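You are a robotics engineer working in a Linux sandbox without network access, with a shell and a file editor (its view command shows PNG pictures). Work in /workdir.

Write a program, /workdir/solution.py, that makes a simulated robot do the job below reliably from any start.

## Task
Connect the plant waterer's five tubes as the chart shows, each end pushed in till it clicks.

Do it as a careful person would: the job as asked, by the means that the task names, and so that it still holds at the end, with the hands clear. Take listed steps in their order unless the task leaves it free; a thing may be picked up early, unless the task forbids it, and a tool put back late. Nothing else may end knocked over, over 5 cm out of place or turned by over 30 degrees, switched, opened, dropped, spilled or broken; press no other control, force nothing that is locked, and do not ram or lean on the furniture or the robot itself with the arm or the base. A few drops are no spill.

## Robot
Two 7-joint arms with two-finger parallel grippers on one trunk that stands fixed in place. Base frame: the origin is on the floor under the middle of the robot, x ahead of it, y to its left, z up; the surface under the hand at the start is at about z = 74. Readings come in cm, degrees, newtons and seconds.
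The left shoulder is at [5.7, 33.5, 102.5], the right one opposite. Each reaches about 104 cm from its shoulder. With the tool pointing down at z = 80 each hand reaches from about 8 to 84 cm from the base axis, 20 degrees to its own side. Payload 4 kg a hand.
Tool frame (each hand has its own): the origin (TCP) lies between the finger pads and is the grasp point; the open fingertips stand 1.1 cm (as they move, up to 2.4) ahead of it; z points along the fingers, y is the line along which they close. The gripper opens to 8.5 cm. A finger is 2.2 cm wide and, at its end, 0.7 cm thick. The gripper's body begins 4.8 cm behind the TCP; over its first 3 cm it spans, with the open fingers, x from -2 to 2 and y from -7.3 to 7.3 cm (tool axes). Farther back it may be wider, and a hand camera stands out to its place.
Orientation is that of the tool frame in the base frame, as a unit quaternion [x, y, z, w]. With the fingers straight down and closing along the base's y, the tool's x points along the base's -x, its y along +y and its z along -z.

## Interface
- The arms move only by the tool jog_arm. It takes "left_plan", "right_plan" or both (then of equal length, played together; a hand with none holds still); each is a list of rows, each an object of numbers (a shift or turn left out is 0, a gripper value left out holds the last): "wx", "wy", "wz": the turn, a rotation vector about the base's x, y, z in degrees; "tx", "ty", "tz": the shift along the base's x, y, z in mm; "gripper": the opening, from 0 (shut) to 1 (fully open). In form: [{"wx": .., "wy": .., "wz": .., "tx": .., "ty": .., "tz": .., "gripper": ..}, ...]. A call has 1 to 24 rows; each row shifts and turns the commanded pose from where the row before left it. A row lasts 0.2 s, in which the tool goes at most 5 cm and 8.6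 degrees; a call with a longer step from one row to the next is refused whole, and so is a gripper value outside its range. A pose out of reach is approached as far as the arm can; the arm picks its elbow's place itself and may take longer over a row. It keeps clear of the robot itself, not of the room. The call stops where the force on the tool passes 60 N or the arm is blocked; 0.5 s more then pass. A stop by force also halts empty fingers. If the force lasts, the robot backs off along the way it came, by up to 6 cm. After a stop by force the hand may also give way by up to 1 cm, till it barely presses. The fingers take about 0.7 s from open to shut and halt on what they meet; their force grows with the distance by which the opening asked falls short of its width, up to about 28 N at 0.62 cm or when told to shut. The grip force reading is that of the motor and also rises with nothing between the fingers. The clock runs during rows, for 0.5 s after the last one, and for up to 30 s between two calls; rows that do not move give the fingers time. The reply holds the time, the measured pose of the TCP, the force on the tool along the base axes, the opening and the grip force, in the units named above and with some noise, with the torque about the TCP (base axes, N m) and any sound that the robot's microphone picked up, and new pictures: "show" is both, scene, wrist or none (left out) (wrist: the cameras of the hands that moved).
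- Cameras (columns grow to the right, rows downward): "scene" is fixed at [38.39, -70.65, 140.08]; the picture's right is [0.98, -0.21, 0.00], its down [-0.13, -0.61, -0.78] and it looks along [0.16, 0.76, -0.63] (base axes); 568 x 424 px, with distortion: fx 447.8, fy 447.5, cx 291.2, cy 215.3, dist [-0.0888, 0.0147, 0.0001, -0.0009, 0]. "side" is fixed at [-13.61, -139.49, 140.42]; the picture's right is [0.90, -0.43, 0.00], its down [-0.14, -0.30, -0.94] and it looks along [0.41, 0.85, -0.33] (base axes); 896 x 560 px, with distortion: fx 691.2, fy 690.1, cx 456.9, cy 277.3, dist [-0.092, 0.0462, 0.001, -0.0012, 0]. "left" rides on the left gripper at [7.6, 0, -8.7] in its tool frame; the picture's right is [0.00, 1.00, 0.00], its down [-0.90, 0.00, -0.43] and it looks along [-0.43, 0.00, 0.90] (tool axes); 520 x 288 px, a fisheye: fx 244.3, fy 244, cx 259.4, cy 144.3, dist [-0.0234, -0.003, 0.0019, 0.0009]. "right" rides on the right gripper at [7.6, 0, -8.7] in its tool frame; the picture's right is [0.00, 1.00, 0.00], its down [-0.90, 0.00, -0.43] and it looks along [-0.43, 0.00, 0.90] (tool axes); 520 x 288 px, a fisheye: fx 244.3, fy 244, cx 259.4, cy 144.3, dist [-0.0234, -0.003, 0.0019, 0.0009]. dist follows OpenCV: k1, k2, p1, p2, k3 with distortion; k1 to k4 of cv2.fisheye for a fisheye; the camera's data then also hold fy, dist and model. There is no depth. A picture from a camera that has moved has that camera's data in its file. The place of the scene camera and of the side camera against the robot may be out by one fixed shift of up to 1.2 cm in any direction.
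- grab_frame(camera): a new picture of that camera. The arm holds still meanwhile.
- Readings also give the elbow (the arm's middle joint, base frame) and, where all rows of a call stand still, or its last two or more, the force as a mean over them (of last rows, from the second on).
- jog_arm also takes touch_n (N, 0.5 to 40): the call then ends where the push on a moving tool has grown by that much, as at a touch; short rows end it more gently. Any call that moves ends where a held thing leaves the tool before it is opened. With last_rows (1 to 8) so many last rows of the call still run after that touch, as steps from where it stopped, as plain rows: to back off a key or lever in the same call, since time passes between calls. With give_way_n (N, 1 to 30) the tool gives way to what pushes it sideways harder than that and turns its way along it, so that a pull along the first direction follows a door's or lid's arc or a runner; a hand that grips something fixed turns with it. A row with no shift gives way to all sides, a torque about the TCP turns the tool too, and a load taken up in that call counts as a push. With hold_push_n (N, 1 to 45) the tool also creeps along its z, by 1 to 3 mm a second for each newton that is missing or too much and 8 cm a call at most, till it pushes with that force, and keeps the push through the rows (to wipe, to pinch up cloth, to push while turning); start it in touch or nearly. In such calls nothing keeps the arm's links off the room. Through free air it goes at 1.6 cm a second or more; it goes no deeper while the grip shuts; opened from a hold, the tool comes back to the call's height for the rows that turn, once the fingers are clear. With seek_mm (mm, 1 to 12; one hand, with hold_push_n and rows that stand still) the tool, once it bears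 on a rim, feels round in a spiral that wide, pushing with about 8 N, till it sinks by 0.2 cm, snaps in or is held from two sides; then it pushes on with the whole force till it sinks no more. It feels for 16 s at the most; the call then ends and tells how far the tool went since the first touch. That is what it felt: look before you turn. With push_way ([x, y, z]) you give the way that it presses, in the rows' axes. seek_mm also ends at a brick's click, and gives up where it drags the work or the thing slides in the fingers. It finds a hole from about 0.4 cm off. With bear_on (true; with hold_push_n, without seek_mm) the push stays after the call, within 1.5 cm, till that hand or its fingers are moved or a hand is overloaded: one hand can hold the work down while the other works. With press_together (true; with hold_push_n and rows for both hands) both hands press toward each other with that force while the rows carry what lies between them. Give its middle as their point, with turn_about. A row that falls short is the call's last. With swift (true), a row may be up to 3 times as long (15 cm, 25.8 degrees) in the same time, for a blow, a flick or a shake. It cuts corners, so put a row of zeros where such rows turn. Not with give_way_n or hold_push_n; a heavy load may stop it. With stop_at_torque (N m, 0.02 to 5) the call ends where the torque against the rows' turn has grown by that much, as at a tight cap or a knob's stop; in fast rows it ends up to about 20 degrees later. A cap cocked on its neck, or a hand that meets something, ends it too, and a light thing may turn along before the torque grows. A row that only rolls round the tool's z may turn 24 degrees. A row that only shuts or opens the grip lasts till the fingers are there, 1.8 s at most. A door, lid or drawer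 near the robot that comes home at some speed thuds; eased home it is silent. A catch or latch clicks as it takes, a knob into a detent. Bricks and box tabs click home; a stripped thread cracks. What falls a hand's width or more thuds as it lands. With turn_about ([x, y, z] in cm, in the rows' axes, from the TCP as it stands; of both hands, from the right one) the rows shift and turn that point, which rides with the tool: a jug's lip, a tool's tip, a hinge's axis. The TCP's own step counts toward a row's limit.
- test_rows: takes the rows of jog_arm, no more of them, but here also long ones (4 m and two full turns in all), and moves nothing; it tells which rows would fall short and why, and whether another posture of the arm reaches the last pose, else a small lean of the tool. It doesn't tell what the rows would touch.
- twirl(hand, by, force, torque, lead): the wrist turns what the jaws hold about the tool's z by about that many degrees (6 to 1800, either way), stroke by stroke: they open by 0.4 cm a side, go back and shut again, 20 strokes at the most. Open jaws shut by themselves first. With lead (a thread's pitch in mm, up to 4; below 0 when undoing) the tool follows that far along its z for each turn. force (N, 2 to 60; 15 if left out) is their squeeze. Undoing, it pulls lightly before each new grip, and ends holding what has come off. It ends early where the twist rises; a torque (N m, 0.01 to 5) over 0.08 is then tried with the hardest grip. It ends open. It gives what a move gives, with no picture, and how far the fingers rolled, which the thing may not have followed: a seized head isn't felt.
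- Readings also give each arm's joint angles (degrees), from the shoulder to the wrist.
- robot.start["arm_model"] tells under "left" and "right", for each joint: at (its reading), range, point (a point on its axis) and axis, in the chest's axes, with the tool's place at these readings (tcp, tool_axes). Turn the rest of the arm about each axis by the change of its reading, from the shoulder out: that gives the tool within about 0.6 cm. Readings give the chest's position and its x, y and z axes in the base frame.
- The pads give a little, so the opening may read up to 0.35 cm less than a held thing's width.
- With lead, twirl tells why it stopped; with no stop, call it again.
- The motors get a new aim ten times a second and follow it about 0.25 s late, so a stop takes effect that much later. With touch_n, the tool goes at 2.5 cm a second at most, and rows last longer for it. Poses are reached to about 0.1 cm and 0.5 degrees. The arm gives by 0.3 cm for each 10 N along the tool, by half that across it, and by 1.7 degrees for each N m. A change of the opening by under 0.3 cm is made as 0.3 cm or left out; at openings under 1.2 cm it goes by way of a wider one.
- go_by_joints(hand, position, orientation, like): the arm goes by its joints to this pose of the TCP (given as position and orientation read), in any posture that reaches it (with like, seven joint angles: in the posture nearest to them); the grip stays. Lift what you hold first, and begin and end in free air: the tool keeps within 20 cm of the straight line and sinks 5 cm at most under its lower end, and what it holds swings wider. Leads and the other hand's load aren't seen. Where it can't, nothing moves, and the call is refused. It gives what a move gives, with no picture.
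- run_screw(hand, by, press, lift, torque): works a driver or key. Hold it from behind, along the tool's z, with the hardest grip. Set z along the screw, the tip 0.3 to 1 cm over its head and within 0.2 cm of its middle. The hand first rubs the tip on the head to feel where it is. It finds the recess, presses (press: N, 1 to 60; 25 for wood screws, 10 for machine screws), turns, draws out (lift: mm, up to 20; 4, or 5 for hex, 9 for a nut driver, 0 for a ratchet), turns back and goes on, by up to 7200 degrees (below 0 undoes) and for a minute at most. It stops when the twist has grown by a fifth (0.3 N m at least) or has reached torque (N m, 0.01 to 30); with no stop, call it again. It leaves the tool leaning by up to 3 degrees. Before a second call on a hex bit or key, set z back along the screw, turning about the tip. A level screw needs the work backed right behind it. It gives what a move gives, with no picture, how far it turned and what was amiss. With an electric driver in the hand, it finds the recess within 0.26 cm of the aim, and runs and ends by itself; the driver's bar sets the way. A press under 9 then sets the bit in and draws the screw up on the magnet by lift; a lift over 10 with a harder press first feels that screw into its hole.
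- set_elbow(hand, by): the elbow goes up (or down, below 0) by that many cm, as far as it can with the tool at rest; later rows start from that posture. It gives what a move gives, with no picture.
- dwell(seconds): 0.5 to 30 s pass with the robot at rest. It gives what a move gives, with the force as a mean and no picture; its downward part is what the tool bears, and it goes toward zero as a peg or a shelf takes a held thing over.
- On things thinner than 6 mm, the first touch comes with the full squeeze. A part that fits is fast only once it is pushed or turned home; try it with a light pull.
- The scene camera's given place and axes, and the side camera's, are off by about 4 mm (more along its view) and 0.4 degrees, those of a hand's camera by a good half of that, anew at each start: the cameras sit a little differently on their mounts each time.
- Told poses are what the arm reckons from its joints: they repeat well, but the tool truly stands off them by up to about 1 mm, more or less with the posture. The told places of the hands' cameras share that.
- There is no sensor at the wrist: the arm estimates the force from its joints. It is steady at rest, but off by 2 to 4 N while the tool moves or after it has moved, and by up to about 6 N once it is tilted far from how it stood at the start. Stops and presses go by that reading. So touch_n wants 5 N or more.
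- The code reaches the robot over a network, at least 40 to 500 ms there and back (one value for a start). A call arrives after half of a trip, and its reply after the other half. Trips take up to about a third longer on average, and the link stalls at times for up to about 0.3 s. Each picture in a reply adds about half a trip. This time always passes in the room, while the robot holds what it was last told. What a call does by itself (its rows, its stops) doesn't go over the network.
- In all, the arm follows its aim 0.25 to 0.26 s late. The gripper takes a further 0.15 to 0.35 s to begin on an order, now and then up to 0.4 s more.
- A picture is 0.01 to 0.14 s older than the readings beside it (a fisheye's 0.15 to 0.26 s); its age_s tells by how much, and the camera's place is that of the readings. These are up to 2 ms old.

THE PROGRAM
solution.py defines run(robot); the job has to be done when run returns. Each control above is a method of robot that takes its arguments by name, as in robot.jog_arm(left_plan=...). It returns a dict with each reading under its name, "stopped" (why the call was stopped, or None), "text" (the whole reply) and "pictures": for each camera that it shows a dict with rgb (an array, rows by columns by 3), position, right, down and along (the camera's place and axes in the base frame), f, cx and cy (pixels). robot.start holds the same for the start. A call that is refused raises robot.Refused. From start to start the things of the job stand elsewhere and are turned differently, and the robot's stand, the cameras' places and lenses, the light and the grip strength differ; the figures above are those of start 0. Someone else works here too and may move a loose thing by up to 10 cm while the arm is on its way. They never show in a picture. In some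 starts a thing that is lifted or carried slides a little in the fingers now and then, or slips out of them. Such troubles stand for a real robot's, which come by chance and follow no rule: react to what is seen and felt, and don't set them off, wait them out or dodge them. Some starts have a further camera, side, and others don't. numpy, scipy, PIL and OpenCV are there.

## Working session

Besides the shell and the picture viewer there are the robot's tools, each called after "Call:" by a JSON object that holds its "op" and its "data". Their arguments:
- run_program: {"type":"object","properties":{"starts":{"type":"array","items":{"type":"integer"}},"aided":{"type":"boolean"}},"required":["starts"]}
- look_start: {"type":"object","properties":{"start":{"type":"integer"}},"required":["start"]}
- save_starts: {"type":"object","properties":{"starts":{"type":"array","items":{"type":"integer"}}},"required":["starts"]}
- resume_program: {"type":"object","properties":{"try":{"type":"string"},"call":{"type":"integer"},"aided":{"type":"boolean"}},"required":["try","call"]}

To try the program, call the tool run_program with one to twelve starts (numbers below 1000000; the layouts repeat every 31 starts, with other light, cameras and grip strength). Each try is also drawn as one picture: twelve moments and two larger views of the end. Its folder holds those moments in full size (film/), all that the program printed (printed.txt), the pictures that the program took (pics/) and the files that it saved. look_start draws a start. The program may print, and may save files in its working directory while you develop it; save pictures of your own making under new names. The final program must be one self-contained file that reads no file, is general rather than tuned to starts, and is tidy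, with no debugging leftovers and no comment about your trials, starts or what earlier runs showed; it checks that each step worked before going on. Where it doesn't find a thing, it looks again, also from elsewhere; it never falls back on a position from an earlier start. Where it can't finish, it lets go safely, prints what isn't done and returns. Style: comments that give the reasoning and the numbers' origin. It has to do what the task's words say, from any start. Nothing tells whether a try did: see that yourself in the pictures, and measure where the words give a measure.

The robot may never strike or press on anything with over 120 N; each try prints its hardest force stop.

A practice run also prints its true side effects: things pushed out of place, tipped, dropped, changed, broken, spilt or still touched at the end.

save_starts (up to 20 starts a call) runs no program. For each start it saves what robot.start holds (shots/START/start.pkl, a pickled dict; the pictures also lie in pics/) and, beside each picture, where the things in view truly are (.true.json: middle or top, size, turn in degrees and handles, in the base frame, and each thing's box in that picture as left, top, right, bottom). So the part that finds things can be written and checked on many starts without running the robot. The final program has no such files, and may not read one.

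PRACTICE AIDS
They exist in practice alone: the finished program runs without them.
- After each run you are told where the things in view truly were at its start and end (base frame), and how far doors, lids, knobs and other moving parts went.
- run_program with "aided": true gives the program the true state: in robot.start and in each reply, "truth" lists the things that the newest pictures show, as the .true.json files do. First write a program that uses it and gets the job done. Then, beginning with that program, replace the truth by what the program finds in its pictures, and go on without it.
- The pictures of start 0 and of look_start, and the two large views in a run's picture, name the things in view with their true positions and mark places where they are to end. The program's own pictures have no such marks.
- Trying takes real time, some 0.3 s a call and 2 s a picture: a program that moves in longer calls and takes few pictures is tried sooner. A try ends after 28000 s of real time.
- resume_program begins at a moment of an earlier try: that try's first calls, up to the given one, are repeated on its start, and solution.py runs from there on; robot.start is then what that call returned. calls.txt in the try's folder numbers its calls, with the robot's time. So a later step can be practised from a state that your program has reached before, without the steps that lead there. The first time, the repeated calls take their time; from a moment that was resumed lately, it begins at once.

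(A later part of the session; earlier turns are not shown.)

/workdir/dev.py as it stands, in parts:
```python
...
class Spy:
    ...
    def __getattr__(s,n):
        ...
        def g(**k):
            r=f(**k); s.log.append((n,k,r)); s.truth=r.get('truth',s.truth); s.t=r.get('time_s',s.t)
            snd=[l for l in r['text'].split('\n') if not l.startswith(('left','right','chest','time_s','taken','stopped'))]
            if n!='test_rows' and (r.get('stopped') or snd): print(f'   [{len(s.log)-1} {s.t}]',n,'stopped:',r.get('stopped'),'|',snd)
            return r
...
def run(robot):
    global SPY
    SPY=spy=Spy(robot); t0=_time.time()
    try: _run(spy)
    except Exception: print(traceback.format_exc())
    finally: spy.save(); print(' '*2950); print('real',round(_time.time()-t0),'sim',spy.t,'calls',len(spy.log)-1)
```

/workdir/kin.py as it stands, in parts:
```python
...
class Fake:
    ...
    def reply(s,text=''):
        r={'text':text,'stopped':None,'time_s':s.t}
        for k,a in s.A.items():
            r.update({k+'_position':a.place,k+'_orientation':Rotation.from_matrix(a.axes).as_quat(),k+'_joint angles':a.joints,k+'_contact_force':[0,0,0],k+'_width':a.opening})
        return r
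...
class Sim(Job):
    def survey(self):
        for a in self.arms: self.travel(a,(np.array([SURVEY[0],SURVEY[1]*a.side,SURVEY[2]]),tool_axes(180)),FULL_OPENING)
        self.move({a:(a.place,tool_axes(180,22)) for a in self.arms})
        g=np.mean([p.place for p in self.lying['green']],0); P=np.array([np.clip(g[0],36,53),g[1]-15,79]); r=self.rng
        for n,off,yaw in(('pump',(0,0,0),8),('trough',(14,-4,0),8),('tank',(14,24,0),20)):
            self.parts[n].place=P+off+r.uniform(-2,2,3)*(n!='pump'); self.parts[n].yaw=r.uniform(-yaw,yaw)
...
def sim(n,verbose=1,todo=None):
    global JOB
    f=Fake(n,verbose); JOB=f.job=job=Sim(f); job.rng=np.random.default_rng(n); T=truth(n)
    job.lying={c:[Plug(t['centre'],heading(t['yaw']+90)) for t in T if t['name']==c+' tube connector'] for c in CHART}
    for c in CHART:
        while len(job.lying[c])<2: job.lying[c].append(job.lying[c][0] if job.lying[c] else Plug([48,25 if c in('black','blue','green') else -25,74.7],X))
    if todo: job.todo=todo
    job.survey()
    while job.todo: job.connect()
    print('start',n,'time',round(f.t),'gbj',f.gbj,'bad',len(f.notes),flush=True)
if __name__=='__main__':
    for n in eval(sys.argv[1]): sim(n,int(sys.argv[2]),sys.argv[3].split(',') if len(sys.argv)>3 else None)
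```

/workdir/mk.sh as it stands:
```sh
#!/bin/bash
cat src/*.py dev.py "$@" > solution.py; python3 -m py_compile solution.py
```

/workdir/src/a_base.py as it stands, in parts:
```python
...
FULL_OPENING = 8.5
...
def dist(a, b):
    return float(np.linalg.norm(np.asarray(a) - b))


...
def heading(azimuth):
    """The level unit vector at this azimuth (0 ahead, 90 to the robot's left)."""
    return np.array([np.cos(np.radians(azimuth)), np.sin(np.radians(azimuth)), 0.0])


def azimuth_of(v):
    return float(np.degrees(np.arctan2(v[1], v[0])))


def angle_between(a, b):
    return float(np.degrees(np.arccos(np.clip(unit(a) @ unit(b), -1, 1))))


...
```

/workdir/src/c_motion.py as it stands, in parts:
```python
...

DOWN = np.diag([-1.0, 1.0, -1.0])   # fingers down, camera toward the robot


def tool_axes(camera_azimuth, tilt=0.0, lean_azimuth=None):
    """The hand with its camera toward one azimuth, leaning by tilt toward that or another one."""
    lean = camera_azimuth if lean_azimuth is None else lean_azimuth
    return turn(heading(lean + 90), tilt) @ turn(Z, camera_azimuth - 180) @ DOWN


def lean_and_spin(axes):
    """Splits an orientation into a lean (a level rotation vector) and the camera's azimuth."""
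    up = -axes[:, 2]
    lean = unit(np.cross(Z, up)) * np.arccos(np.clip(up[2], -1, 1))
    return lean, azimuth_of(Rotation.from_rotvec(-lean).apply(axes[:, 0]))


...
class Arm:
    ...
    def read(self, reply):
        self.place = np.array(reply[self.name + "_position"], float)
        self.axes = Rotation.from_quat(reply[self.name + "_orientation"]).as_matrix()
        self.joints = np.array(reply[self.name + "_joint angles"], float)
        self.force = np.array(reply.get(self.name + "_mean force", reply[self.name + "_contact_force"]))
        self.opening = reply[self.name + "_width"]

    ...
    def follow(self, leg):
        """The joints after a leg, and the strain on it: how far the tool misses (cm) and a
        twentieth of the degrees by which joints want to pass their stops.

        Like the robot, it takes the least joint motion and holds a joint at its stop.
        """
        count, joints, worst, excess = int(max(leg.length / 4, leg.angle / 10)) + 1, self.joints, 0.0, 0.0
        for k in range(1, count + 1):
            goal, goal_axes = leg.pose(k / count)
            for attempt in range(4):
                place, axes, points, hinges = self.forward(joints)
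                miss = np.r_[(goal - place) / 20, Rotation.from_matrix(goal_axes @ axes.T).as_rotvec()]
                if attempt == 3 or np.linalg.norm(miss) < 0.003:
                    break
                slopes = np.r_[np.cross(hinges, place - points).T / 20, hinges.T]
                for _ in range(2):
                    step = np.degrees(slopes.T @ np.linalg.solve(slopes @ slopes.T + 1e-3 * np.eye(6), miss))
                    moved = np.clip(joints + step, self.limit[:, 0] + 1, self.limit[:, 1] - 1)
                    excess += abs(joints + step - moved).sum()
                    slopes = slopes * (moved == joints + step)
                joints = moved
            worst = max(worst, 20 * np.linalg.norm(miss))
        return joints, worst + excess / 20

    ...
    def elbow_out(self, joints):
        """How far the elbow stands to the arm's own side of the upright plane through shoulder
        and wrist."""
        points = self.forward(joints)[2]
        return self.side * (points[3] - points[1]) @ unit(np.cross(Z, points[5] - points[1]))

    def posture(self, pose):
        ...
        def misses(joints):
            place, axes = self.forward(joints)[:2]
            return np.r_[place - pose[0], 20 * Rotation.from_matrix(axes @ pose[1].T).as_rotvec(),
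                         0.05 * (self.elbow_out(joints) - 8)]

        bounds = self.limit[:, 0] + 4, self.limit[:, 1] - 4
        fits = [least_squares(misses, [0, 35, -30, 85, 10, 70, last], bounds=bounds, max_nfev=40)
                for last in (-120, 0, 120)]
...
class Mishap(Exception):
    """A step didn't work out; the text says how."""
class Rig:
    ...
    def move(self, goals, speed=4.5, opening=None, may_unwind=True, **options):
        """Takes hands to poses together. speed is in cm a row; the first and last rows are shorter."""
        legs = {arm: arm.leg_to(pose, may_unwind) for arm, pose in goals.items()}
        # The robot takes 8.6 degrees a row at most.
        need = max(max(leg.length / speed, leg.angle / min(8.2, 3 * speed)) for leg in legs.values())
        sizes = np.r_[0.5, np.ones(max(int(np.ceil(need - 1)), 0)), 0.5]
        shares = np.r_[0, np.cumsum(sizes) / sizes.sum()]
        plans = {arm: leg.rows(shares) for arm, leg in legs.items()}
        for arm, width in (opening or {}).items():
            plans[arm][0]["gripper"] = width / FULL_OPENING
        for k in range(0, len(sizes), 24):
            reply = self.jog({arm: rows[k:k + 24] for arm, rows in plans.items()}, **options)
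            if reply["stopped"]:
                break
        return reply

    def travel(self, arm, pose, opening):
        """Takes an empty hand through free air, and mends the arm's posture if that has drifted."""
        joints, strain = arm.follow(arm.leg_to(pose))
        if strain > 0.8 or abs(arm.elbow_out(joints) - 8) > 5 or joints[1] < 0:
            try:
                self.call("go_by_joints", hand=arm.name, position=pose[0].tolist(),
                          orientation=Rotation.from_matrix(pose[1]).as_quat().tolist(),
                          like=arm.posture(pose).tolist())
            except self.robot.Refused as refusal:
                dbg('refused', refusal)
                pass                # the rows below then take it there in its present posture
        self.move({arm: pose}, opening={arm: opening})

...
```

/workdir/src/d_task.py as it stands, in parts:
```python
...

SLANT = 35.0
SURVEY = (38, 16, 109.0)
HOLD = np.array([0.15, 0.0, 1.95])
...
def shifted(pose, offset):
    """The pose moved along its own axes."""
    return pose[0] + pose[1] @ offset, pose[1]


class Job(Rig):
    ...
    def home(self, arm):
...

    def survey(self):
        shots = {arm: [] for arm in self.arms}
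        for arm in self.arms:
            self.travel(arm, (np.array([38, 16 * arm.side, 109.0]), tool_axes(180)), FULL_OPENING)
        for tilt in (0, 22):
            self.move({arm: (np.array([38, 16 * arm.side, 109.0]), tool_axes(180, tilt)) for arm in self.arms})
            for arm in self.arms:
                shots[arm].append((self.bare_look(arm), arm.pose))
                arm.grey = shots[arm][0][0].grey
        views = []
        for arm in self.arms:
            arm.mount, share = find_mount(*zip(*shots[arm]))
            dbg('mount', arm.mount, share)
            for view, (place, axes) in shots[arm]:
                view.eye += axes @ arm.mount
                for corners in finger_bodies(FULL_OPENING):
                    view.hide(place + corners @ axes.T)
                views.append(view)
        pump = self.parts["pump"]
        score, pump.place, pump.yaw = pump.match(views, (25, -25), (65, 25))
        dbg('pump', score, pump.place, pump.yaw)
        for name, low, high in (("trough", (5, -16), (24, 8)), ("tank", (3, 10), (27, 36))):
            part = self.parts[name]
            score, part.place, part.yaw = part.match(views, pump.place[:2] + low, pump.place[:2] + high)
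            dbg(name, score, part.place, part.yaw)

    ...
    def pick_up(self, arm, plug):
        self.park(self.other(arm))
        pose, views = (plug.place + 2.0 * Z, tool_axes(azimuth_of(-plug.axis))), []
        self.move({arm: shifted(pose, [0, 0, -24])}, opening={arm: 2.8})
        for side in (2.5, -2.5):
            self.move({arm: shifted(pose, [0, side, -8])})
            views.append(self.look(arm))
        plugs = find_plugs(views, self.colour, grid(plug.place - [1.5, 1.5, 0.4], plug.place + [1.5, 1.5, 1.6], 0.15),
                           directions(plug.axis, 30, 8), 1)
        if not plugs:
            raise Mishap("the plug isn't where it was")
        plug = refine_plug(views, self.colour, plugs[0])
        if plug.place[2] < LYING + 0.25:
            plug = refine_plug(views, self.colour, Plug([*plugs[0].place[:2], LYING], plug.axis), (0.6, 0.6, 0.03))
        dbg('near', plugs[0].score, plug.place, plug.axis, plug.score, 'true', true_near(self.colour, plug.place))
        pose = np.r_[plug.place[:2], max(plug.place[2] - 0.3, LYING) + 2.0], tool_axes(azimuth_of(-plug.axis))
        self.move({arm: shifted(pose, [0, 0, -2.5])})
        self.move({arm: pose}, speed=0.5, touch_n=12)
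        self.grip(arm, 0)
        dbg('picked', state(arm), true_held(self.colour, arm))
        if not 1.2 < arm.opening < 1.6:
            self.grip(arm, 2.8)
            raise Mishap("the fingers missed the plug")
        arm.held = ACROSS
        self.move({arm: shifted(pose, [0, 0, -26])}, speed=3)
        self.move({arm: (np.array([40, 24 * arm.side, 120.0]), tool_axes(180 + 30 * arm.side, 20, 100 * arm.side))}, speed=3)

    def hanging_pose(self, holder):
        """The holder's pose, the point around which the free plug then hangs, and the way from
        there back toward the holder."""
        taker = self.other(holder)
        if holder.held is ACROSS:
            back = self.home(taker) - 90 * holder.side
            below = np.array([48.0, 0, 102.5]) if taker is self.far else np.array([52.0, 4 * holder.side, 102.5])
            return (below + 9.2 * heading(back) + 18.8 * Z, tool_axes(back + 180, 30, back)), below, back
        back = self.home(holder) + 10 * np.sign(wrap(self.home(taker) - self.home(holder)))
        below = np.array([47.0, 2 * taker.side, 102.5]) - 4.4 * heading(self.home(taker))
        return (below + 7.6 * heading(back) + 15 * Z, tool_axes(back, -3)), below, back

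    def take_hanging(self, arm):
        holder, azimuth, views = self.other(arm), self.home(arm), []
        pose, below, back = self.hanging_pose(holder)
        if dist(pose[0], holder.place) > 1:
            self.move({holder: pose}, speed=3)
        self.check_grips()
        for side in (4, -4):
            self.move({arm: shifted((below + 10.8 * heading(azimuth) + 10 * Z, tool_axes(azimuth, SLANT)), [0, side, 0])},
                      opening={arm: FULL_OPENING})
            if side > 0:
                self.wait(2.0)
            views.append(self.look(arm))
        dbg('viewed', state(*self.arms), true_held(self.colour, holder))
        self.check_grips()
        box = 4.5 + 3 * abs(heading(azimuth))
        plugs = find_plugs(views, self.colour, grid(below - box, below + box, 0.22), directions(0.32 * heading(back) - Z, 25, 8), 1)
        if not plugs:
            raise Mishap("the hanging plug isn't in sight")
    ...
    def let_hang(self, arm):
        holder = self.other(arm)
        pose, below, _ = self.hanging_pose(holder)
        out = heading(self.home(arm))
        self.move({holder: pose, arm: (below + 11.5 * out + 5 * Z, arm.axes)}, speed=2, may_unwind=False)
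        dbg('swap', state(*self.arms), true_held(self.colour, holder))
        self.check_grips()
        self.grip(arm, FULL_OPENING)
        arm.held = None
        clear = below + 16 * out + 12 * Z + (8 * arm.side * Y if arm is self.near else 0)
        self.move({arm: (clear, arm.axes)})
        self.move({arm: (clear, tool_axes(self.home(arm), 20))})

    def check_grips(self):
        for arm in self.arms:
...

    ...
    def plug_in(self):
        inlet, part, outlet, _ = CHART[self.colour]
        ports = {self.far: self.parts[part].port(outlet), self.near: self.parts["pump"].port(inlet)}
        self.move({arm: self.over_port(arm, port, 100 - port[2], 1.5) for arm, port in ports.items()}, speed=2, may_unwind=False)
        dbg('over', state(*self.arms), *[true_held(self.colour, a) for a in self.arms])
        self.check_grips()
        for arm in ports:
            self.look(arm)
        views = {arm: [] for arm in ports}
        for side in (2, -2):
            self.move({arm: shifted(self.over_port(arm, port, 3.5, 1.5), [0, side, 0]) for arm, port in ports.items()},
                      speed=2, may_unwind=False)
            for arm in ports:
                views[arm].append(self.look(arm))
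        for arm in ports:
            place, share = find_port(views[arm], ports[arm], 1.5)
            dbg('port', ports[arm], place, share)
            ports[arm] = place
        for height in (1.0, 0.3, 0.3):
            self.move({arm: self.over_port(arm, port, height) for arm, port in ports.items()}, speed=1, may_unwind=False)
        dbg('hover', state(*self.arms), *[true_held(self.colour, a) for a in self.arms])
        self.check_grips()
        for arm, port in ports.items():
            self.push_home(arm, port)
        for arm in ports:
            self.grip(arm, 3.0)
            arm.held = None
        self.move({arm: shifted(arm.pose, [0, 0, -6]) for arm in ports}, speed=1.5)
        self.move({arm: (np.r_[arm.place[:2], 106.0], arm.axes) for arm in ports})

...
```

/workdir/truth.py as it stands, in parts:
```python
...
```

```bash
cd /workdir && python3 - <<'E'
import re
p='src/c_motion.py'; s=open(p).read()
s=s.replace('''DOWN = np.diag([-1.0, 1.0, -1.0])   # fingers down, camera toward the robot
''','''DOWN = np.diag([-1.0, 1.0, -1.0])   # fingers down, camera toward the robot
ELBOW_OUT = 13.0    # with the elbows this far outward the arms keep apart, and no upper arm is upright
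''')
s=s.replace('''            worst = max(worst, 20 * np.linalg.norm(miss))
''','''            worst = max(worst, 20 * np.linalg.norm(miss), (14 - joints[1]) / 5)
''')
s=s.replace('''0.05 * (self.elbow_out(joints) - 8)]

        bounds = self.limit[:, 0] + 4, self.limit[:, 1] - 4
''','''0.05 * (self.elbow_out(joints) - ELBOW_OUT)]

        bounds = self.limit[:, 0] + 4, self.limit[:, 1] - 4
        bounds[0][[1, 5]] = 10      # shoulder and wrist bend one way only
''')
s=s.replace('''    def travel(self, arm, pose, opening):''','''    def travel(self, arm, pose, opening=None):''')
s=s.replace('''abs(arm.elbow_out(joints) - 8) > 5 or joints[1] < 0:''','''abs(arm.elbow_out(joints) - ELBOW_OUT) > 5:''')
s=s.replace('''        self.move({arm: pose}, opening={arm: opening})''','''        self.move({arm: pose}, speed=3 if arm.held else 4.5, opening={arm: opening} if opening else None)''')
open(p,'w').write(s)
p='src/d_task.py'; s=open(p).read()
s=s.replace('SURVEY = (38, 16, 109.0)','SURVEY = (40, 16, 109.0)')
s=s.replace('''        self.move({arm: (np.array([40, 24 * arm.side, 120.0]), tool_axes(180 + 30 * arm.side, 20, 100 * arm.side))}, speed=3)
''','''        self.travel(arm, (np.array([46, 21 * arm.side, 119.0]), tool_axes(azimuth_of(-plug.axis), 10, 100 * arm.side)))
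''')
s=s.replace('''            self.move({holder: pose}, speed=3)
        self.check_grips()
        for side in (4, -4):
            self.move({arm: shifted((below + 10.8 * heading(azimuth) + 10 * Z, tool_axes(azimuth, SLANT)), [0, side, 0])},
                      opening={arm: FULL_OPENING})
''','''            self.travel(holder, pose)
        self.check_grips()
        for side in (4, -4):
            self.travel(arm, shifted((below + 10.8 * heading(azimuth) + 10 * Z, tool_axes(azimuth, SLANT)), [0, side, 0]), FULL_OPENING)
''')
s=s.replace('''        self.move({arm: (clear, tool_axes(self.home(arm), 20))})
''','')
s=s.replace('''below = np.array([47.0, 2 * taker.side, 102.5]) - 4.4''','''below = np.array([ST2[0], ST2[1] * taker.side, 102.5]) - 4.4''')
s=s.replace('''np.array([48.0, 0, 102.5]) if taker''','''np.array([ST1[0], ST1[1] * holder.side, 102.5]) if taker''')
s=s.replace('SLANT = 35.0','SLANT = 35.0\nST1, ST2 = (49, 0), (45, -1)')
open(p,'w').write(s)
E
python3 kin.py [2] 1 red,green,black | cut -c1-230; python3 kin.py 'range(0,31,3)' 0
```

```text
    travel:695<survey:70 gbj l[ 40.  16. 109.] q[-24.  24. -75.  87.  23.  87. 130.] out 13 q2min 24 gap 23.6 miss 0.0 dev 1 low 0.0 dq [-28.   4. -41.   3.  12.   7. -13.]
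!!  survey:71 jog l[ 40.  16. 109.] q[ -67.    7. -108.  105.   23.   62.  131.] out 4 r[ 40. -16. 109.] q[-33.  -5. -63. 105.   7.  59. 147.] out -4 q2min -5 gap 20.0 miss 0.1 
    travel:695<look_over:795<next_tube:78 gbj r[ 36. -26. 103.] q[-57.  20. -89. 107.  21.  74. 142.] out 13 q2min 20 gap 20.0 miss 0.0 dev 1 low 0.0 dq [-24.  25. -26.   2.  13.  15.  -5.]
   red travel:695<park:791<pick_up:814 gbj l[ 42.  27. 114.] q[ -64.   22.  -82.   85.    3.   86. -108.] out 13 q2min 22 gap 29.4 miss 0.0 dev 0 low 0.0 dq [   3.   15.   27.  -20.  -21.   23. -239.]
   red travel:695<take_hanging:856 gbj r[ 40.  -0. 121.] q[  9.  23. -82.  73.  54.  97. -78.] out 13 q2min 23 gap 19.3 miss 0.0 dev 2 low -0.5 dq [  43.   -4.   -3.    7.   33.   -3. -228.]
   red travel:695<take_hanging:859 gbj r[ 38.   4. 112.] q[ 19.  24. -72.  89.  58.  83.  89.] out 13 q2min 24 gap 4.4 miss 0.0 dev 1 low 0.0 dq [ 47.   7.  40. -11.  12.  -1. 175.]
!! red  jog r[ 42. -22. 114.] q[-18. -15. -37. 109.   8.  52. 149.] out -9 q2min -15 gap 21.0 miss 0.0 
   red travel:695<look_over:795<next_tube:78 gbj l[ 36.  14. 103.] q[-23.  22. -75. 100.  22.  75. 123.] out 13 q2min 22 gap 22.3 miss 0.0 dev 2 low 0.0 dq [ 40. -11.  14.  13.  22.  -5. 231.]
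   green travel:695<park:791<pick_up:814 gbj r[ 42. -27. 114.] q[ -64.   22.  -82.   85.    3.   86. -108.] out 13 q2min 22 gap 19.7 miss 0.0 dev 5 low -4.2 dq [ -46.   37.  -44.  -24.   -5.   33. -257.]
   green travel:695<take_hanging:856 gbj l[ 40.   0. 121.] q[  9.  23. -82.  73.  54.  97. -78.] out 13 q2min 23 gap 19.3 miss 0.0 dev 2 low -0.6 dq [  42.   -2.   -7.    7.   36.   -2. -217.]
   green travel:695<take_hanging:859 gbj l[ 39.   4. 112.] q[ -8.  20. -90.  99.  55.  77.  93.] out 13 q2min 20 gap 7.7 miss 0.0 dev 0 low 0.0 dq [ 19.   2.  21.  -1.   9.  -7. 179.]
   green travel:695<look_over:795<next_tube:78 gbj l[ 36.  14. 103.] q[-23.  22. -75. 100.  22.  75. 123.] out 13 q2min 22 gap 28.1 miss 0.0 dev 3 low 0.0 dq [ 40. -11.  55. -10. -35.  -3.  11.]
   black travel:695<park:791<pick_up:814 gbj r[ 42. -27. 114.] q[ -84.   19. -117.   98.   27.   73.  149.] out 13 q2min 19 gap 26.7 miss 0.0 dev 1 low -1.0 dq [-22.  -9. -36.  11.  34.  -7. 250.]
   black travel:695<take_hanging:859 gbj r[ 41.   7. 112.] q[ 25.  28. -66.  83.  60.  83.  92.] out 13 q2min 28 gap 7.0 miss 0.0 dev 6 low -0.0 dq [109.   9.  52. -16.  33.  10. -57.]
   black travel:695<take_hanging:859 gbj l[ 49.   6. 112.] q[ -26.   29.  -65.   81.   -3.   66. -122.] out 13 q2min 29 gap 6.0 miss 0.0 dev 0 low 0.0 dq [   8.   12.   -5.   -4.    9.   -7. -186.]
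!! black  jog r[ 42. -22. 114.] q[-19. -16. -38. 109.   7.  52. 150.] out -10 q2min -16 gap 17.2 miss 0.1 
start 2 time 357 gbj 13 bad 3
start 0 time 562 gbj 19 bad 6
start 3 time 574 gbj 21 bad 6
start 6 time 560 gbj 19 bad 4
start 9 time 571 gbj 19 bad 6
start 12 time 569 gbj 20 bad 7
start 15 time 560 gbj 20 bad 6
start 18 time 567 gbj 19 bad 4
start 21 time 563 gbj 17 bad 5
start 24 time 583 gbj 20 bad 8
start 27 time 579 gbj 20 bad 8
start 30 time 550 gbj 16 bad 3
```

```bash
cd /workdir && python3 - <<'E'
p='src/d_task.py'; s=open(p).read()
s=s.replace('''            self.travel(arm, (np.array([38, 16 * arm.side, 109.0]), tool_axes(180)), FULL_OPENING)
        for tilt in (0, 22):
            self.move({arm: (np.array([38, 16 * arm.side, 109.0]), tool_axes(180, tilt)) for arm in self.arms})
''','''            self.travel(arm, (np.array([38, 16 * arm.side, 109.0]), tool_axes(180)), FULL_OPENING)
        for x, tilt in ((38, 0), (45, 22)):
            self.move({arm: (np.array([x, 16 * arm.side, 109.0]), tool_axes(180, tilt)) for arm in self.arms})
''')
s=s.replace('''                for arm in self.arms:
                    self.move({arm: (np.array([42, 22 * arm.side, 114.0]), arm.axes)})
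''','''                for arm in (self.far, self.near):
                    self.travel(arm, (np.array([44, 24 * arm.side, 112.0]), tool_axes(lean_and_spin(arm.axes)[1])))
''')
s=s.replace('SURVEY = (40, 16, 109.0)','SURVEY = (38, 16, 109.0)')
open(p,'w').write(s)
p='src/c_motion.py'; s=open(p).read()
s=s.replace('''            if reply["stopped"]:
                break
        return reply
''','''            if reply["stopped"]:
                break
        for arm, (place, axes) in goals.items():
            if "touch_n" not in options and (dist(arm.place, place) > 0.6 or angle_between(arm.axes[:, 0], axes[:, 0]) > 3):
                raise Mishap(f"the {arm.name} hand didn't get there: {reply['stopped'] or 'out of reach'}")
        return reply
''')
open(p,'w').write(s)
p='kin.py'; s=open(p).read()
s=s.replace("self.move({a:(a.place,tool_axes(180,22))","self.move({a:(a.place+7*X,tool_axes(180,22))")
s=s.replace("'bad',len(f.notes),flush=True)","'bad',len(f.notes),flush=True)\n    if not verbose:\n        for l in f.notes: print('   ',l)")
open(p,'w').write(s)
p='dev.py'; s=open(p).read()
s=s.replace("not l.startswith(('left','right','chest','time_s','taken','stopped'))","not l.startswith(('left_','right_','chest','time_s','taken','stopped')) and 'joints allow' not in l")
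s=s.replace("print(' '*2950); ","print('.'+' '*2950); ")
open(p,'w').write(s)
E
python3 kin.py 'range(0,31,2)' 0 | cut -c1-220
```

```text
start 0 time 560 gbj 19 bad 2
    red take_hanging:876 jog r[ 39.   2. 111.] q[-12.   7. -79. 106.  46.  48.  90.] out 5 q2min 6 gap 6.2 miss 0.1 
    red take_hanging:885 jog r[ 43.   1. 106.] q[ -2.  15. -67. 112.  61.  43.  79.] out 9 q2min 7 gap 5.4 miss 0.0 
start 2 time 561 gbj 19 bad 1
     survey:71 jog l[ 45.  16. 109.] q[-35.  14. -81.  99.  32.  65. 127.] out 9 r[ 45. -16. 109.] q[-25.   7. -62.  99.  22.  61. 136.] out 4 q2min 7 gap 20.0 miss 0.1 
start 4 time 559 gbj 19 bad 3
    yellow let_hang:904 jog r[ 33.  -8. 114.] q[-14. -12. -61. 100.  11.  65. -49.] out -9 q2min -12 gap 7.2 miss 0.0 
    yellow take_hanging:876 jog r[ 39.   2. 111.] q[-12.   7. -79. 106.  46.  48.  90.] out 5 q2min 6 gap 6.2 miss 0.1 
    yellow take_hanging:885 jog r[ 43.   1. 106.] q[ -2.  15. -67. 112.  61.  43.  79.] out 9 q2min 7 gap 5.4 miss 0.0 
start 6 time 563 gbj 20 bad 0
start 8 time 564 gbj 20 bad 5
    red take_hanging:876 jog r[ 39.   2. 111.] q[-12.   7. -79. 106.  46.  48.  90.] out 5 q2min 6 gap 6.2 miss 0.1 
    red take_hanging:885 jog r[ 43.   1. 106.] q[ -2.  15. -68. 112.  61.  43.  79.] out 9 q2min 7 gap 5.4 miss 0.0 
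    yellow take_hanging:876 jog r[ 39.   2. 111.] q[-12.   7. -79. 106.  46.  48.  90.] out 5 q2min 6 gap 6.2 miss 0.1 
    yellow take_hanging:885 jog r[ 43.   1. 106.] q[ -2.  15. -68. 112.  61.  43.  79.] out 9 q2min 7 gap 5.4 miss 0.0 
    yellow plug_in:947 jog l[ 59.   6. 106.] q[ -15.   46.  -57.   63.    6.   73. -113.] out 13 r[ 39.  -6. 106.] q[ -7.   7. -71. 112.  46.  55.  97.] out 5 q2min 7 gap 18.8 miss 0.1 
start 10 time 560 gbj 19 bad 1
     survey:71 jog l[ 45.  16. 109.] q[-36.  16. -83.  99.  34.  66. 124.] out 10 r[ 45. -16. 109.] q[-25.   7. -63.  99.  22.  61. 136.] out 4 q2min 7 gap 20.0 miss 0.1 
start 12 time 560 gbj 18 bad 2
    red take_hanging:876 jog r[ 39.   2. 111.] q[-12.   7. -79. 106.  46.  48.  90.] out 5 q2min 6 gap 6.2 miss 0.1 
    red take_hanging:885 jog r[ 43.   1. 106.] q[ -2.  15. -67. 112.  61.  43.  79.] out 9 q2min 7 gap 5.4 miss 0.0 
start 14 time 565 gbj 20 bad 3
    red take_hanging:876 jog r[ 39.   2. 111.] q[-12.   7. -79. 106.  46.  48.  90.] out 5 q2min 6 gap 6.2 miss 0.1 
    red take_hanging:885 jog r[ 43.   1. 106.] q[ -2.  15. -67. 112.  61.  43.  79.] out 9 q2min 7 gap 5.4 miss 0.0 
    yellow plug_in:947 jog l[ 55.   7. 106.] q[ -20.   43.  -62.   73.    5.   68. -114.] out 15 r[ 37.  -7. 106.] q[-17.   3. -80. 114.  41.  52. 101.] out 1 q2min 3 gap 17.5 miss 0.1 
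start 16 time 554 gbj 18 bad 2
    yellow take_hanging:876 jog r[ 39.   2. 111.] q[-12.   7. -79. 106.  46.  48.  90.] out 5 q2min 6 gap 6.2 miss 0.1 
    yellow take_hanging:885 jog r[ 43.   1. 106.] q[ -2.  15. -67. 112.  61.  43.  79.] out 9 q2min 7 gap 5.4 miss 0.0 
start 18 time 561 gbj 18 bad 1
    black travel:704 jog l[ 44.  24. 112.] q[ -28.   18.  -57.   80.   15.   90. -113.] out 8 q2min 18 gap 0.3 miss 0.0 
start 20 time 557 gbj 18 bad 0
start 22 time 571 gbj 21 bad 9
    red take_hanging:876 jog r[ 39.   2. 111.] q[-12.   8. -79. 106.  46.  48.  90.] out 5 q2min 6 gap 6.2 miss 0.1 
    red take_hanging:885 jog r[ 43.   1. 106.] q[ -2.  15. -67. 112.  61.  43.  79.] out 9 q2min 7 gap 5.4 miss 0.0 
    blue pick_up:819 jog l[ 44.  28. 101.] q[-26.  18. -45.  98.  14.  69. 149.] out 7 q2min 3 gap 41.9 miss 0.1 
    black pick_up:819 jog l[ 42.  24. 101.] q[-140.  -14. -143.  100.   -9.   69.  172.] out -6 q2min -14 gap 37.4 miss 1.2 
    black pick_up:821 jog l[42. 26. 85.] q[-165.  -25. -169.  118.   -8.   38.  174.] out -3 q2min -25 gap 41.4 miss 0.0 
    black pick_up:821 jog l[43. 21. 85.] q[-158.  -27. -169.  114.   -8.   40.  166.] out -3 q2min -27 gap 37.8 miss 0.0 
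    black pick_up:832 jog l[42. 24. 79.] q[-163.  -33. -171.  119.  -10.   29.  172.] out -3 q2min -33 gap 39.8 miss 0.0 
    black pick_up:833 jog l[42. 24. 77.] q[-164.  -36. -172.  120.  -11.   25.  173.] out -2 q2min -36 gap 40.4 miss 0.0 
    black pick_up:840 jog l[ 42.  24. 103.] q[-159.  -11. -167.   98.   -3.   71.  165.] out -2 q2min -34 gap 39.3 miss 0.0 
start 24 time 572 gbj 18 bad 4
    red travel:704 jog l[ 44.  24. 112.] q[ -31.   20.  -64.   80.   18.   91. -117.] out 10 q2min 20 gap 0.9 miss 0.1 
    yellow take_hanging:876 jog r[ 39.   2. 111.] q[-12.   7. -79. 106.  46.  48.  90.] out 5 q2min 6 gap 6.2 miss 0.1 
    yellow take_hanging:885 jog r[ 43.   1. 106.] q[ -2.  15. -67. 112.  61.  43.  79.] out 9 q2min 7 gap 5.4 miss 0.0 
    black travel:704 jog l[ 44.  24. 112.] q[ -28.   18.  -59.   80.   16.   90. -114.] out 9 q2min 18 gap -2.5 miss 0.0 
start 26 time 565 gbj 19 bad 2
    red take_hanging:876 jog r[ 39.   2. 111.] q[-12.   7. -79. 106.  46.  48.  90.] out 5 q2min 6 gap 6.2 miss 0.1 
    red take_hanging:885 jog r[ 43.   1. 106.] q[ -2.  15. -67. 112.  61.  43.  79.] out 9 q2min 7 gap 5.4 miss 0.0 
start 28 time 564 gbj 21 bad 8
     survey:71 jog l[ 45.  16. 109.] q[-35.  14. -81.  99.  32.  65. 127.] out 9 r[ 45. -16. 109.] q[-26.   7. -64.  99.  23.  61. 135.] out 4 q2min 7 gap 20.0 miss 0.1 
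    red pick_up:819 jog r[ 44. -23. 101.] q[-14.  17. -38.  97.  11.  69. -37.] out 6 q2min 8 gap 41.3 miss 0.0 
    red let_hang:904 jog r[ 33.  -8. 114.] q[-15. -13. -62. 100.  11.  65. -49.] out -10 q2min -13 gap 7.2 miss 0.0 
    yellow take_hanging:876 jog r[ 39.   2. 111.] q[-12.   7. -79. 106.  46.  48.  90.] out 5 q2min 6 gap 6.2 miss 0.1 
    yellow take_hanging:885 jog r[ 43.   1. 106.] q[ -2.  15. -67. 112.  61.  43.  79.] out 9 q2min 7 gap 5.4 miss 0.0 
    yellow plug_in:922 jog l[ 53.  -3. 104.] q[  -9.   44.  -60.   74.    8.   60. -123.] out 15 r[ 40. -13. 104.] q[-13.   6. -71. 117.  47.  54.  89.] out 3 q2min 6 gap 5.9 miss 0.0 
    yellow plug_in:929 jog l[55. -3. 89.] q[  -7.   55.  -54.   82.   14.   43. -119.] out 16 r[ 40. -11.  87.] q[ 19.  34. -51. 131.  87.  58.  39.] out 15 q2min 7 gap 10.2 miss 0.1 
    yellow plug_in:947 jog l[ 53.  -1. 106.] q[ -11.   42.  -61.   73.    7.   63. -122.] out 15 r[ 38. -13. 106.] q[-17.  -3. -70. 116.  35.  53. 100.] out -3 q2min -3 gap 12.8 miss 0.1 
start 30 time 560 gbj 19 bad 1
    green travel:704 jog r[ 44. -24. 112.] q[ -30.   20.  -63.   80.   17.   91. -116.] out 10 q2min 20 gap -2.5 miss 0.1 
```

```bash
cd /workdir && python3 - <<'E'
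p='src/d_task.py'; s=open(p).read()
s=s.replace('''                for arm in (self.far, self.near):
                    self.travel(arm, (np.array([44, 24 * arm.side, 112.0]), tool_axes(lean_and_spin(arm.axes)[1])))
''','''                self.move({arm: (np.array([44, 25 * arm.side, 112.0]), tool_axes(lean_and_spin(arm.axes)[1])) for arm in self.arms})
''')
s=s.replace("self.move({arm: shifted(pose, [0, 0, -24])}, opening={arm: 2.8})","self.travel(arm, shifted(pose, [0, 0, -24]), 2.8)")
s=s.replace("ST1, ST2 = (49, 0), (45, -1)","ST1, ST2 = (50, 0), (47, -2)")
s=s.replace("(np.r_[arm.place[:2], 106.0], arm.axes) for arm in ports","(np.r_[arm.place[:2], 104.0], tool_axes(lean_and_spin(arm.axes)[1], 25)) for arm in ports")
open(p,'w').write(s)
E
python3 kin.py 'range(0,31,2)' 0 | cut -c1-220; python3 kin.py [0] 2 red,black | grep -E "let_hang|take_hanging" | cut -c1-220
```

```text
start 0 time 550 gbj 20 bad 0
start 2 time 551 gbj 20 bad 1
     survey:71 jog l[ 45.  16. 109.] q[-35.  14. -81.  99.  32.  65. 127.] out 9 r[ 45. -16. 109.] q[-25.   7. -62.  99.  22.  61. 136.] out 4 q2min 7 gap 20.0 miss 0.1 
start 4 time 547 gbj 19 bad 1
    yellow let_hang:904 jog r[ 35.  -7. 114.] q[-12.  -5. -66.  97.  21.  67. -58.] out -4 q2min -5 gap 7.2 miss 0.1 
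start 6 time 546 gbj 19 bad 0
start 8 time 556 gbj 21 bad 0
start 10 time 549 gbj 20 bad 1
     survey:71 jog l[ 45.  16. 109.] q[-36.  16. -83.  99.  34.  66. 124.] out 10 r[ 45. -16. 109.] q[-25.   7. -63.  99.  22.  61. 136.] out 4 q2min 7 gap 20.0 miss 0.1 
start 12 time 549 gbj 19 bad 0
start 14 time 583 gbj 22 bad 0
start 16 time 546 gbj 20 bad 0
start 18 time 546 gbj 18 bad 0
start 20 time 545 gbj 18 bad 0
start 22 time 551 gbj 20 bad 0
start 24 time 564 gbj 19 bad 0
start 26 time 552 gbj 19 bad 0
start 28 time 545 gbj 18 bad 6
     survey:71 jog l[ 45.  16. 109.] q[-35.  14. -81.  99.  32.  65. 127.] out 9 r[ 45. -16. 109.] q[-26.   7. -64.  99.  23.  61. 135.] out 4 q2min 7 gap 20.0 miss 0.1 
    red let_hang:904 jog r[ 35.  -7. 114.] q[-15.  -5. -68.  97.  20.  67. -57.] out -4 q2min -5 gap 7.2 miss 0.0 
    yellow plug_in:922 jog l[ 53.  -3. 104.] q[  -8.   43.  -57.   74.    5.   59. -121.] out 14 r[ 40. -13. 104.] q[-13.   5. -71. 117.  47.  54.  89.] out 3 q2min 5 gap 5.9 miss 0.0 
    yellow plug_in:929 jog l[55. -3. 89.] q[  -6.   55.  -52.   82.   11.   43. -117.] out 16 r[ 40. -11.  87.] q[ 19.  34. -51. 131.  87.  58.  39.] out 15 q2min 7 gap 10.2 miss 0.1 
    yellow plug_in:947 jog l[ 53.  -1. 104.] q[  -2.   40.  -51.   69.   10.   69. -125.] out 12 r[ 38. -13. 104.] q[-22.   7. -77. 112.  34.  59. 103.] out 5 q2min 7 gap 11.8 miss 0.1 
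    yellow  jog l[ 44.  25. 112.] q[ -26.   16.  -52.   80.   13.   90. -109.] out 7 r[ 44. -25. 112.] q[-37.  24. -75.  80.  24.  93. 137.] out 13 q2min 7 gap 14.6 miss 0.1 
start 30 time 547 gbj 18 bad 0
   red travel:698<take_hanging:859 gbj r[ 41.  -0. 121.] q[  9.  24. -80.  72.  54.  96. -76.] out 13 q2min 24 gap 19.2 miss 0.0 dev 2 low -0.6 dq [  43.   -2.   -4.    7.   35.   -3. -214.]
   red travel:704<take_hanging:862 jog l[ 54.  11. 112.] q[ -30.   37.  -70.   73.    5.   72. -121.] out 15 q2min 23 gap 11.8 miss 0.1 
   red travel:704<take_hanging:862 jog l[ 46.  11. 112.] q[ -43.   29.  -78.   88.   -1.   66. -120.] out 15 q2min 29 gap 7.0 miss 0.0 
   red take_hanging:876 jog l[ 50.   1. 109.] q[ -16.   45.  -65.   69.   -1.   74. -134.] out 15 q2min 31 gap 5.2 miss 0.0 
   red take_hanging:876 jog l[ 54.   1. 108.] q[ -12.   50.  -62.   60.    2.   79. -132.] out 14 q2min 46 gap 8.5 miss 0.0 
   red take_hanging:885 jog l[ 51.  -3. 104.] q[ -11.   49.  -62.   72.    2.   67. -134.] out 15 q2min 48 gap 6.9 miss 0.0 
   red let_hang:898 jog l[ 50.  10. 118.] q[  12.   34.  -46.   43.   27.  112. -144.] out 7 r[ 40.   1. 108.] q[ 11.  29. -76.  94.  59.  81. -94.] out 16 q2min 24 gap 2.4 miss 0.1 
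   red let_hang:904 jog r[ 35.  -7. 114.] q[ -23.   17. -103.   97.   46.   82.  -83.] out 12 q2min 17 gap 7.2 miss 0.0 
   red travel:698<take_hanging:862 gbj r[ 40.   5. 112.] q[ 21.  26. -68.  86.  59.  83.  91.] out 13 q2min 26 gap 4.3 miss 0.0 dev 1 low 0.0 dq [ 44.   9.  35. -12.  13.   0. 174.]
   red travel:704<take_hanging:862 jog r[ 41.  -3. 112.] q[ -2.  17. -78.  97.  52.  72.  99.] out 10 q2min 17 gap 6.7 miss 0.0 
   red take_hanging:876 jog r[ 41.  -2. 110.] q[-33.  10. -94. 111.  49.  44.  93.] out 7 q2min 10 gap 8.8 miss 0.0 
   red take_hanging:876 jog r[ 41.   3. 111.] q[ -5.  12. -74. 104.  52.  51.  87.] out 8 q2min 9 gap 6.3 miss 0.1 
   red take_hanging:885 jog r[ 45.   2. 106.] q[  0.  19. -66. 109.  63.  45.  79.] out 10 q2min 12 gap 5.4 miss 0.0 
   black travel:704<take_hanging:859 jog l[ 51.  13. 121.] q[-24.  25. -54.  60.  -5.  89.  60.] out 9 q2min 25 gap 31.7 miss 0.0 
   black travel:698<take_hanging:862 gbj r[ 41.   7. 112.] q[ 25.  28. -66.  83.  60.  83.  92.] out 13 q2min 28 gap 7.0 miss 0.0 dev 5 low -0.1 dq [105.   7.  51. -15.  31.   8. -54.]
   black travel:704<take_hanging:862 jog r[ 42.  -1. 112.] q[  4.  19. -74.  94.  53.  74.  98.] out 11 q2min 19 gap 10.4 miss 0.0 
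   black take_hanging:876 jog r[ 51.  -1. 108.] q[-12.  23. -72. 104.  63.  42.  89.] out 13 q2min 19 gap 9.6 miss 0.0 
   black take_hanging:876 jog r[ 51.   4. 109.] q[ -1.  26. -69.  97.  64.  49.  87.] out 14 q2min 24 gap 5.2 miss 0.0 
   black take_hanging:885 jog r[ 55.   4. 104.] q[  1.  32. -62.  99.  73.  43.  81.] out 15 q2min 27 gap 6.9 miss 0.1 
   black let_hang:898 jog l[ 47.   5. 108.] q[-20.  24. -54.  90.  -6.  59.  58.] out 10 r[ 40.  -6. 118.] q[  3.  33. -74.  58.  30. 109. 111.] out 13 q2min 23 gap 2.1 miss 0.0 
   black let_hang:904 jog l[ 47.  10. 114.] q[-28.  20. -57.  81. -10.  72.  62.] out 9 q2min 20 gap 5.3 miss 0.0 
   black travel:698<take_hanging:862 gbj l[ 51.   5. 112.] q[ -22.   31.  -62.   76.   -1.   67. -123.] out 13 q2min 31 gap 6.0 miss 0.0 dev 0 low 0.0 dq [   6.   12.   -6.   -5.    9.   -6. -185.]
   black travel:704<take_hanging:862 jog l[ 43.   4. 112.] q[ -33.   22.  -70.   90.   -9.   61. -121.] out 12 q2min 22 gap 5.2 miss 0.0 
   black take_hanging:876 jog l[ 46.   4. 111.] q[ -23.   35.  -64.   78.   -8.   72. -128.] out 14 q2min 25 gap 5.9 miss 0.0 
   black take_hanging:876 jog l[ 51.   4. 110.] q[ -19.   41.  -60.   70.   -5.   75. -128.] out 14 q2min 37 gap 8.4 miss 0.1 
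   black take_hanging:885 jog l[ 47.  -0. 106.] q[ -17.   40.  -60.   81.   -6.   64. -129.] out 15 q2min 39 gap 5.5 miss 0.0 
```

```bash
cd /workdir && ./mk.sh
```

```text
(no output)
```

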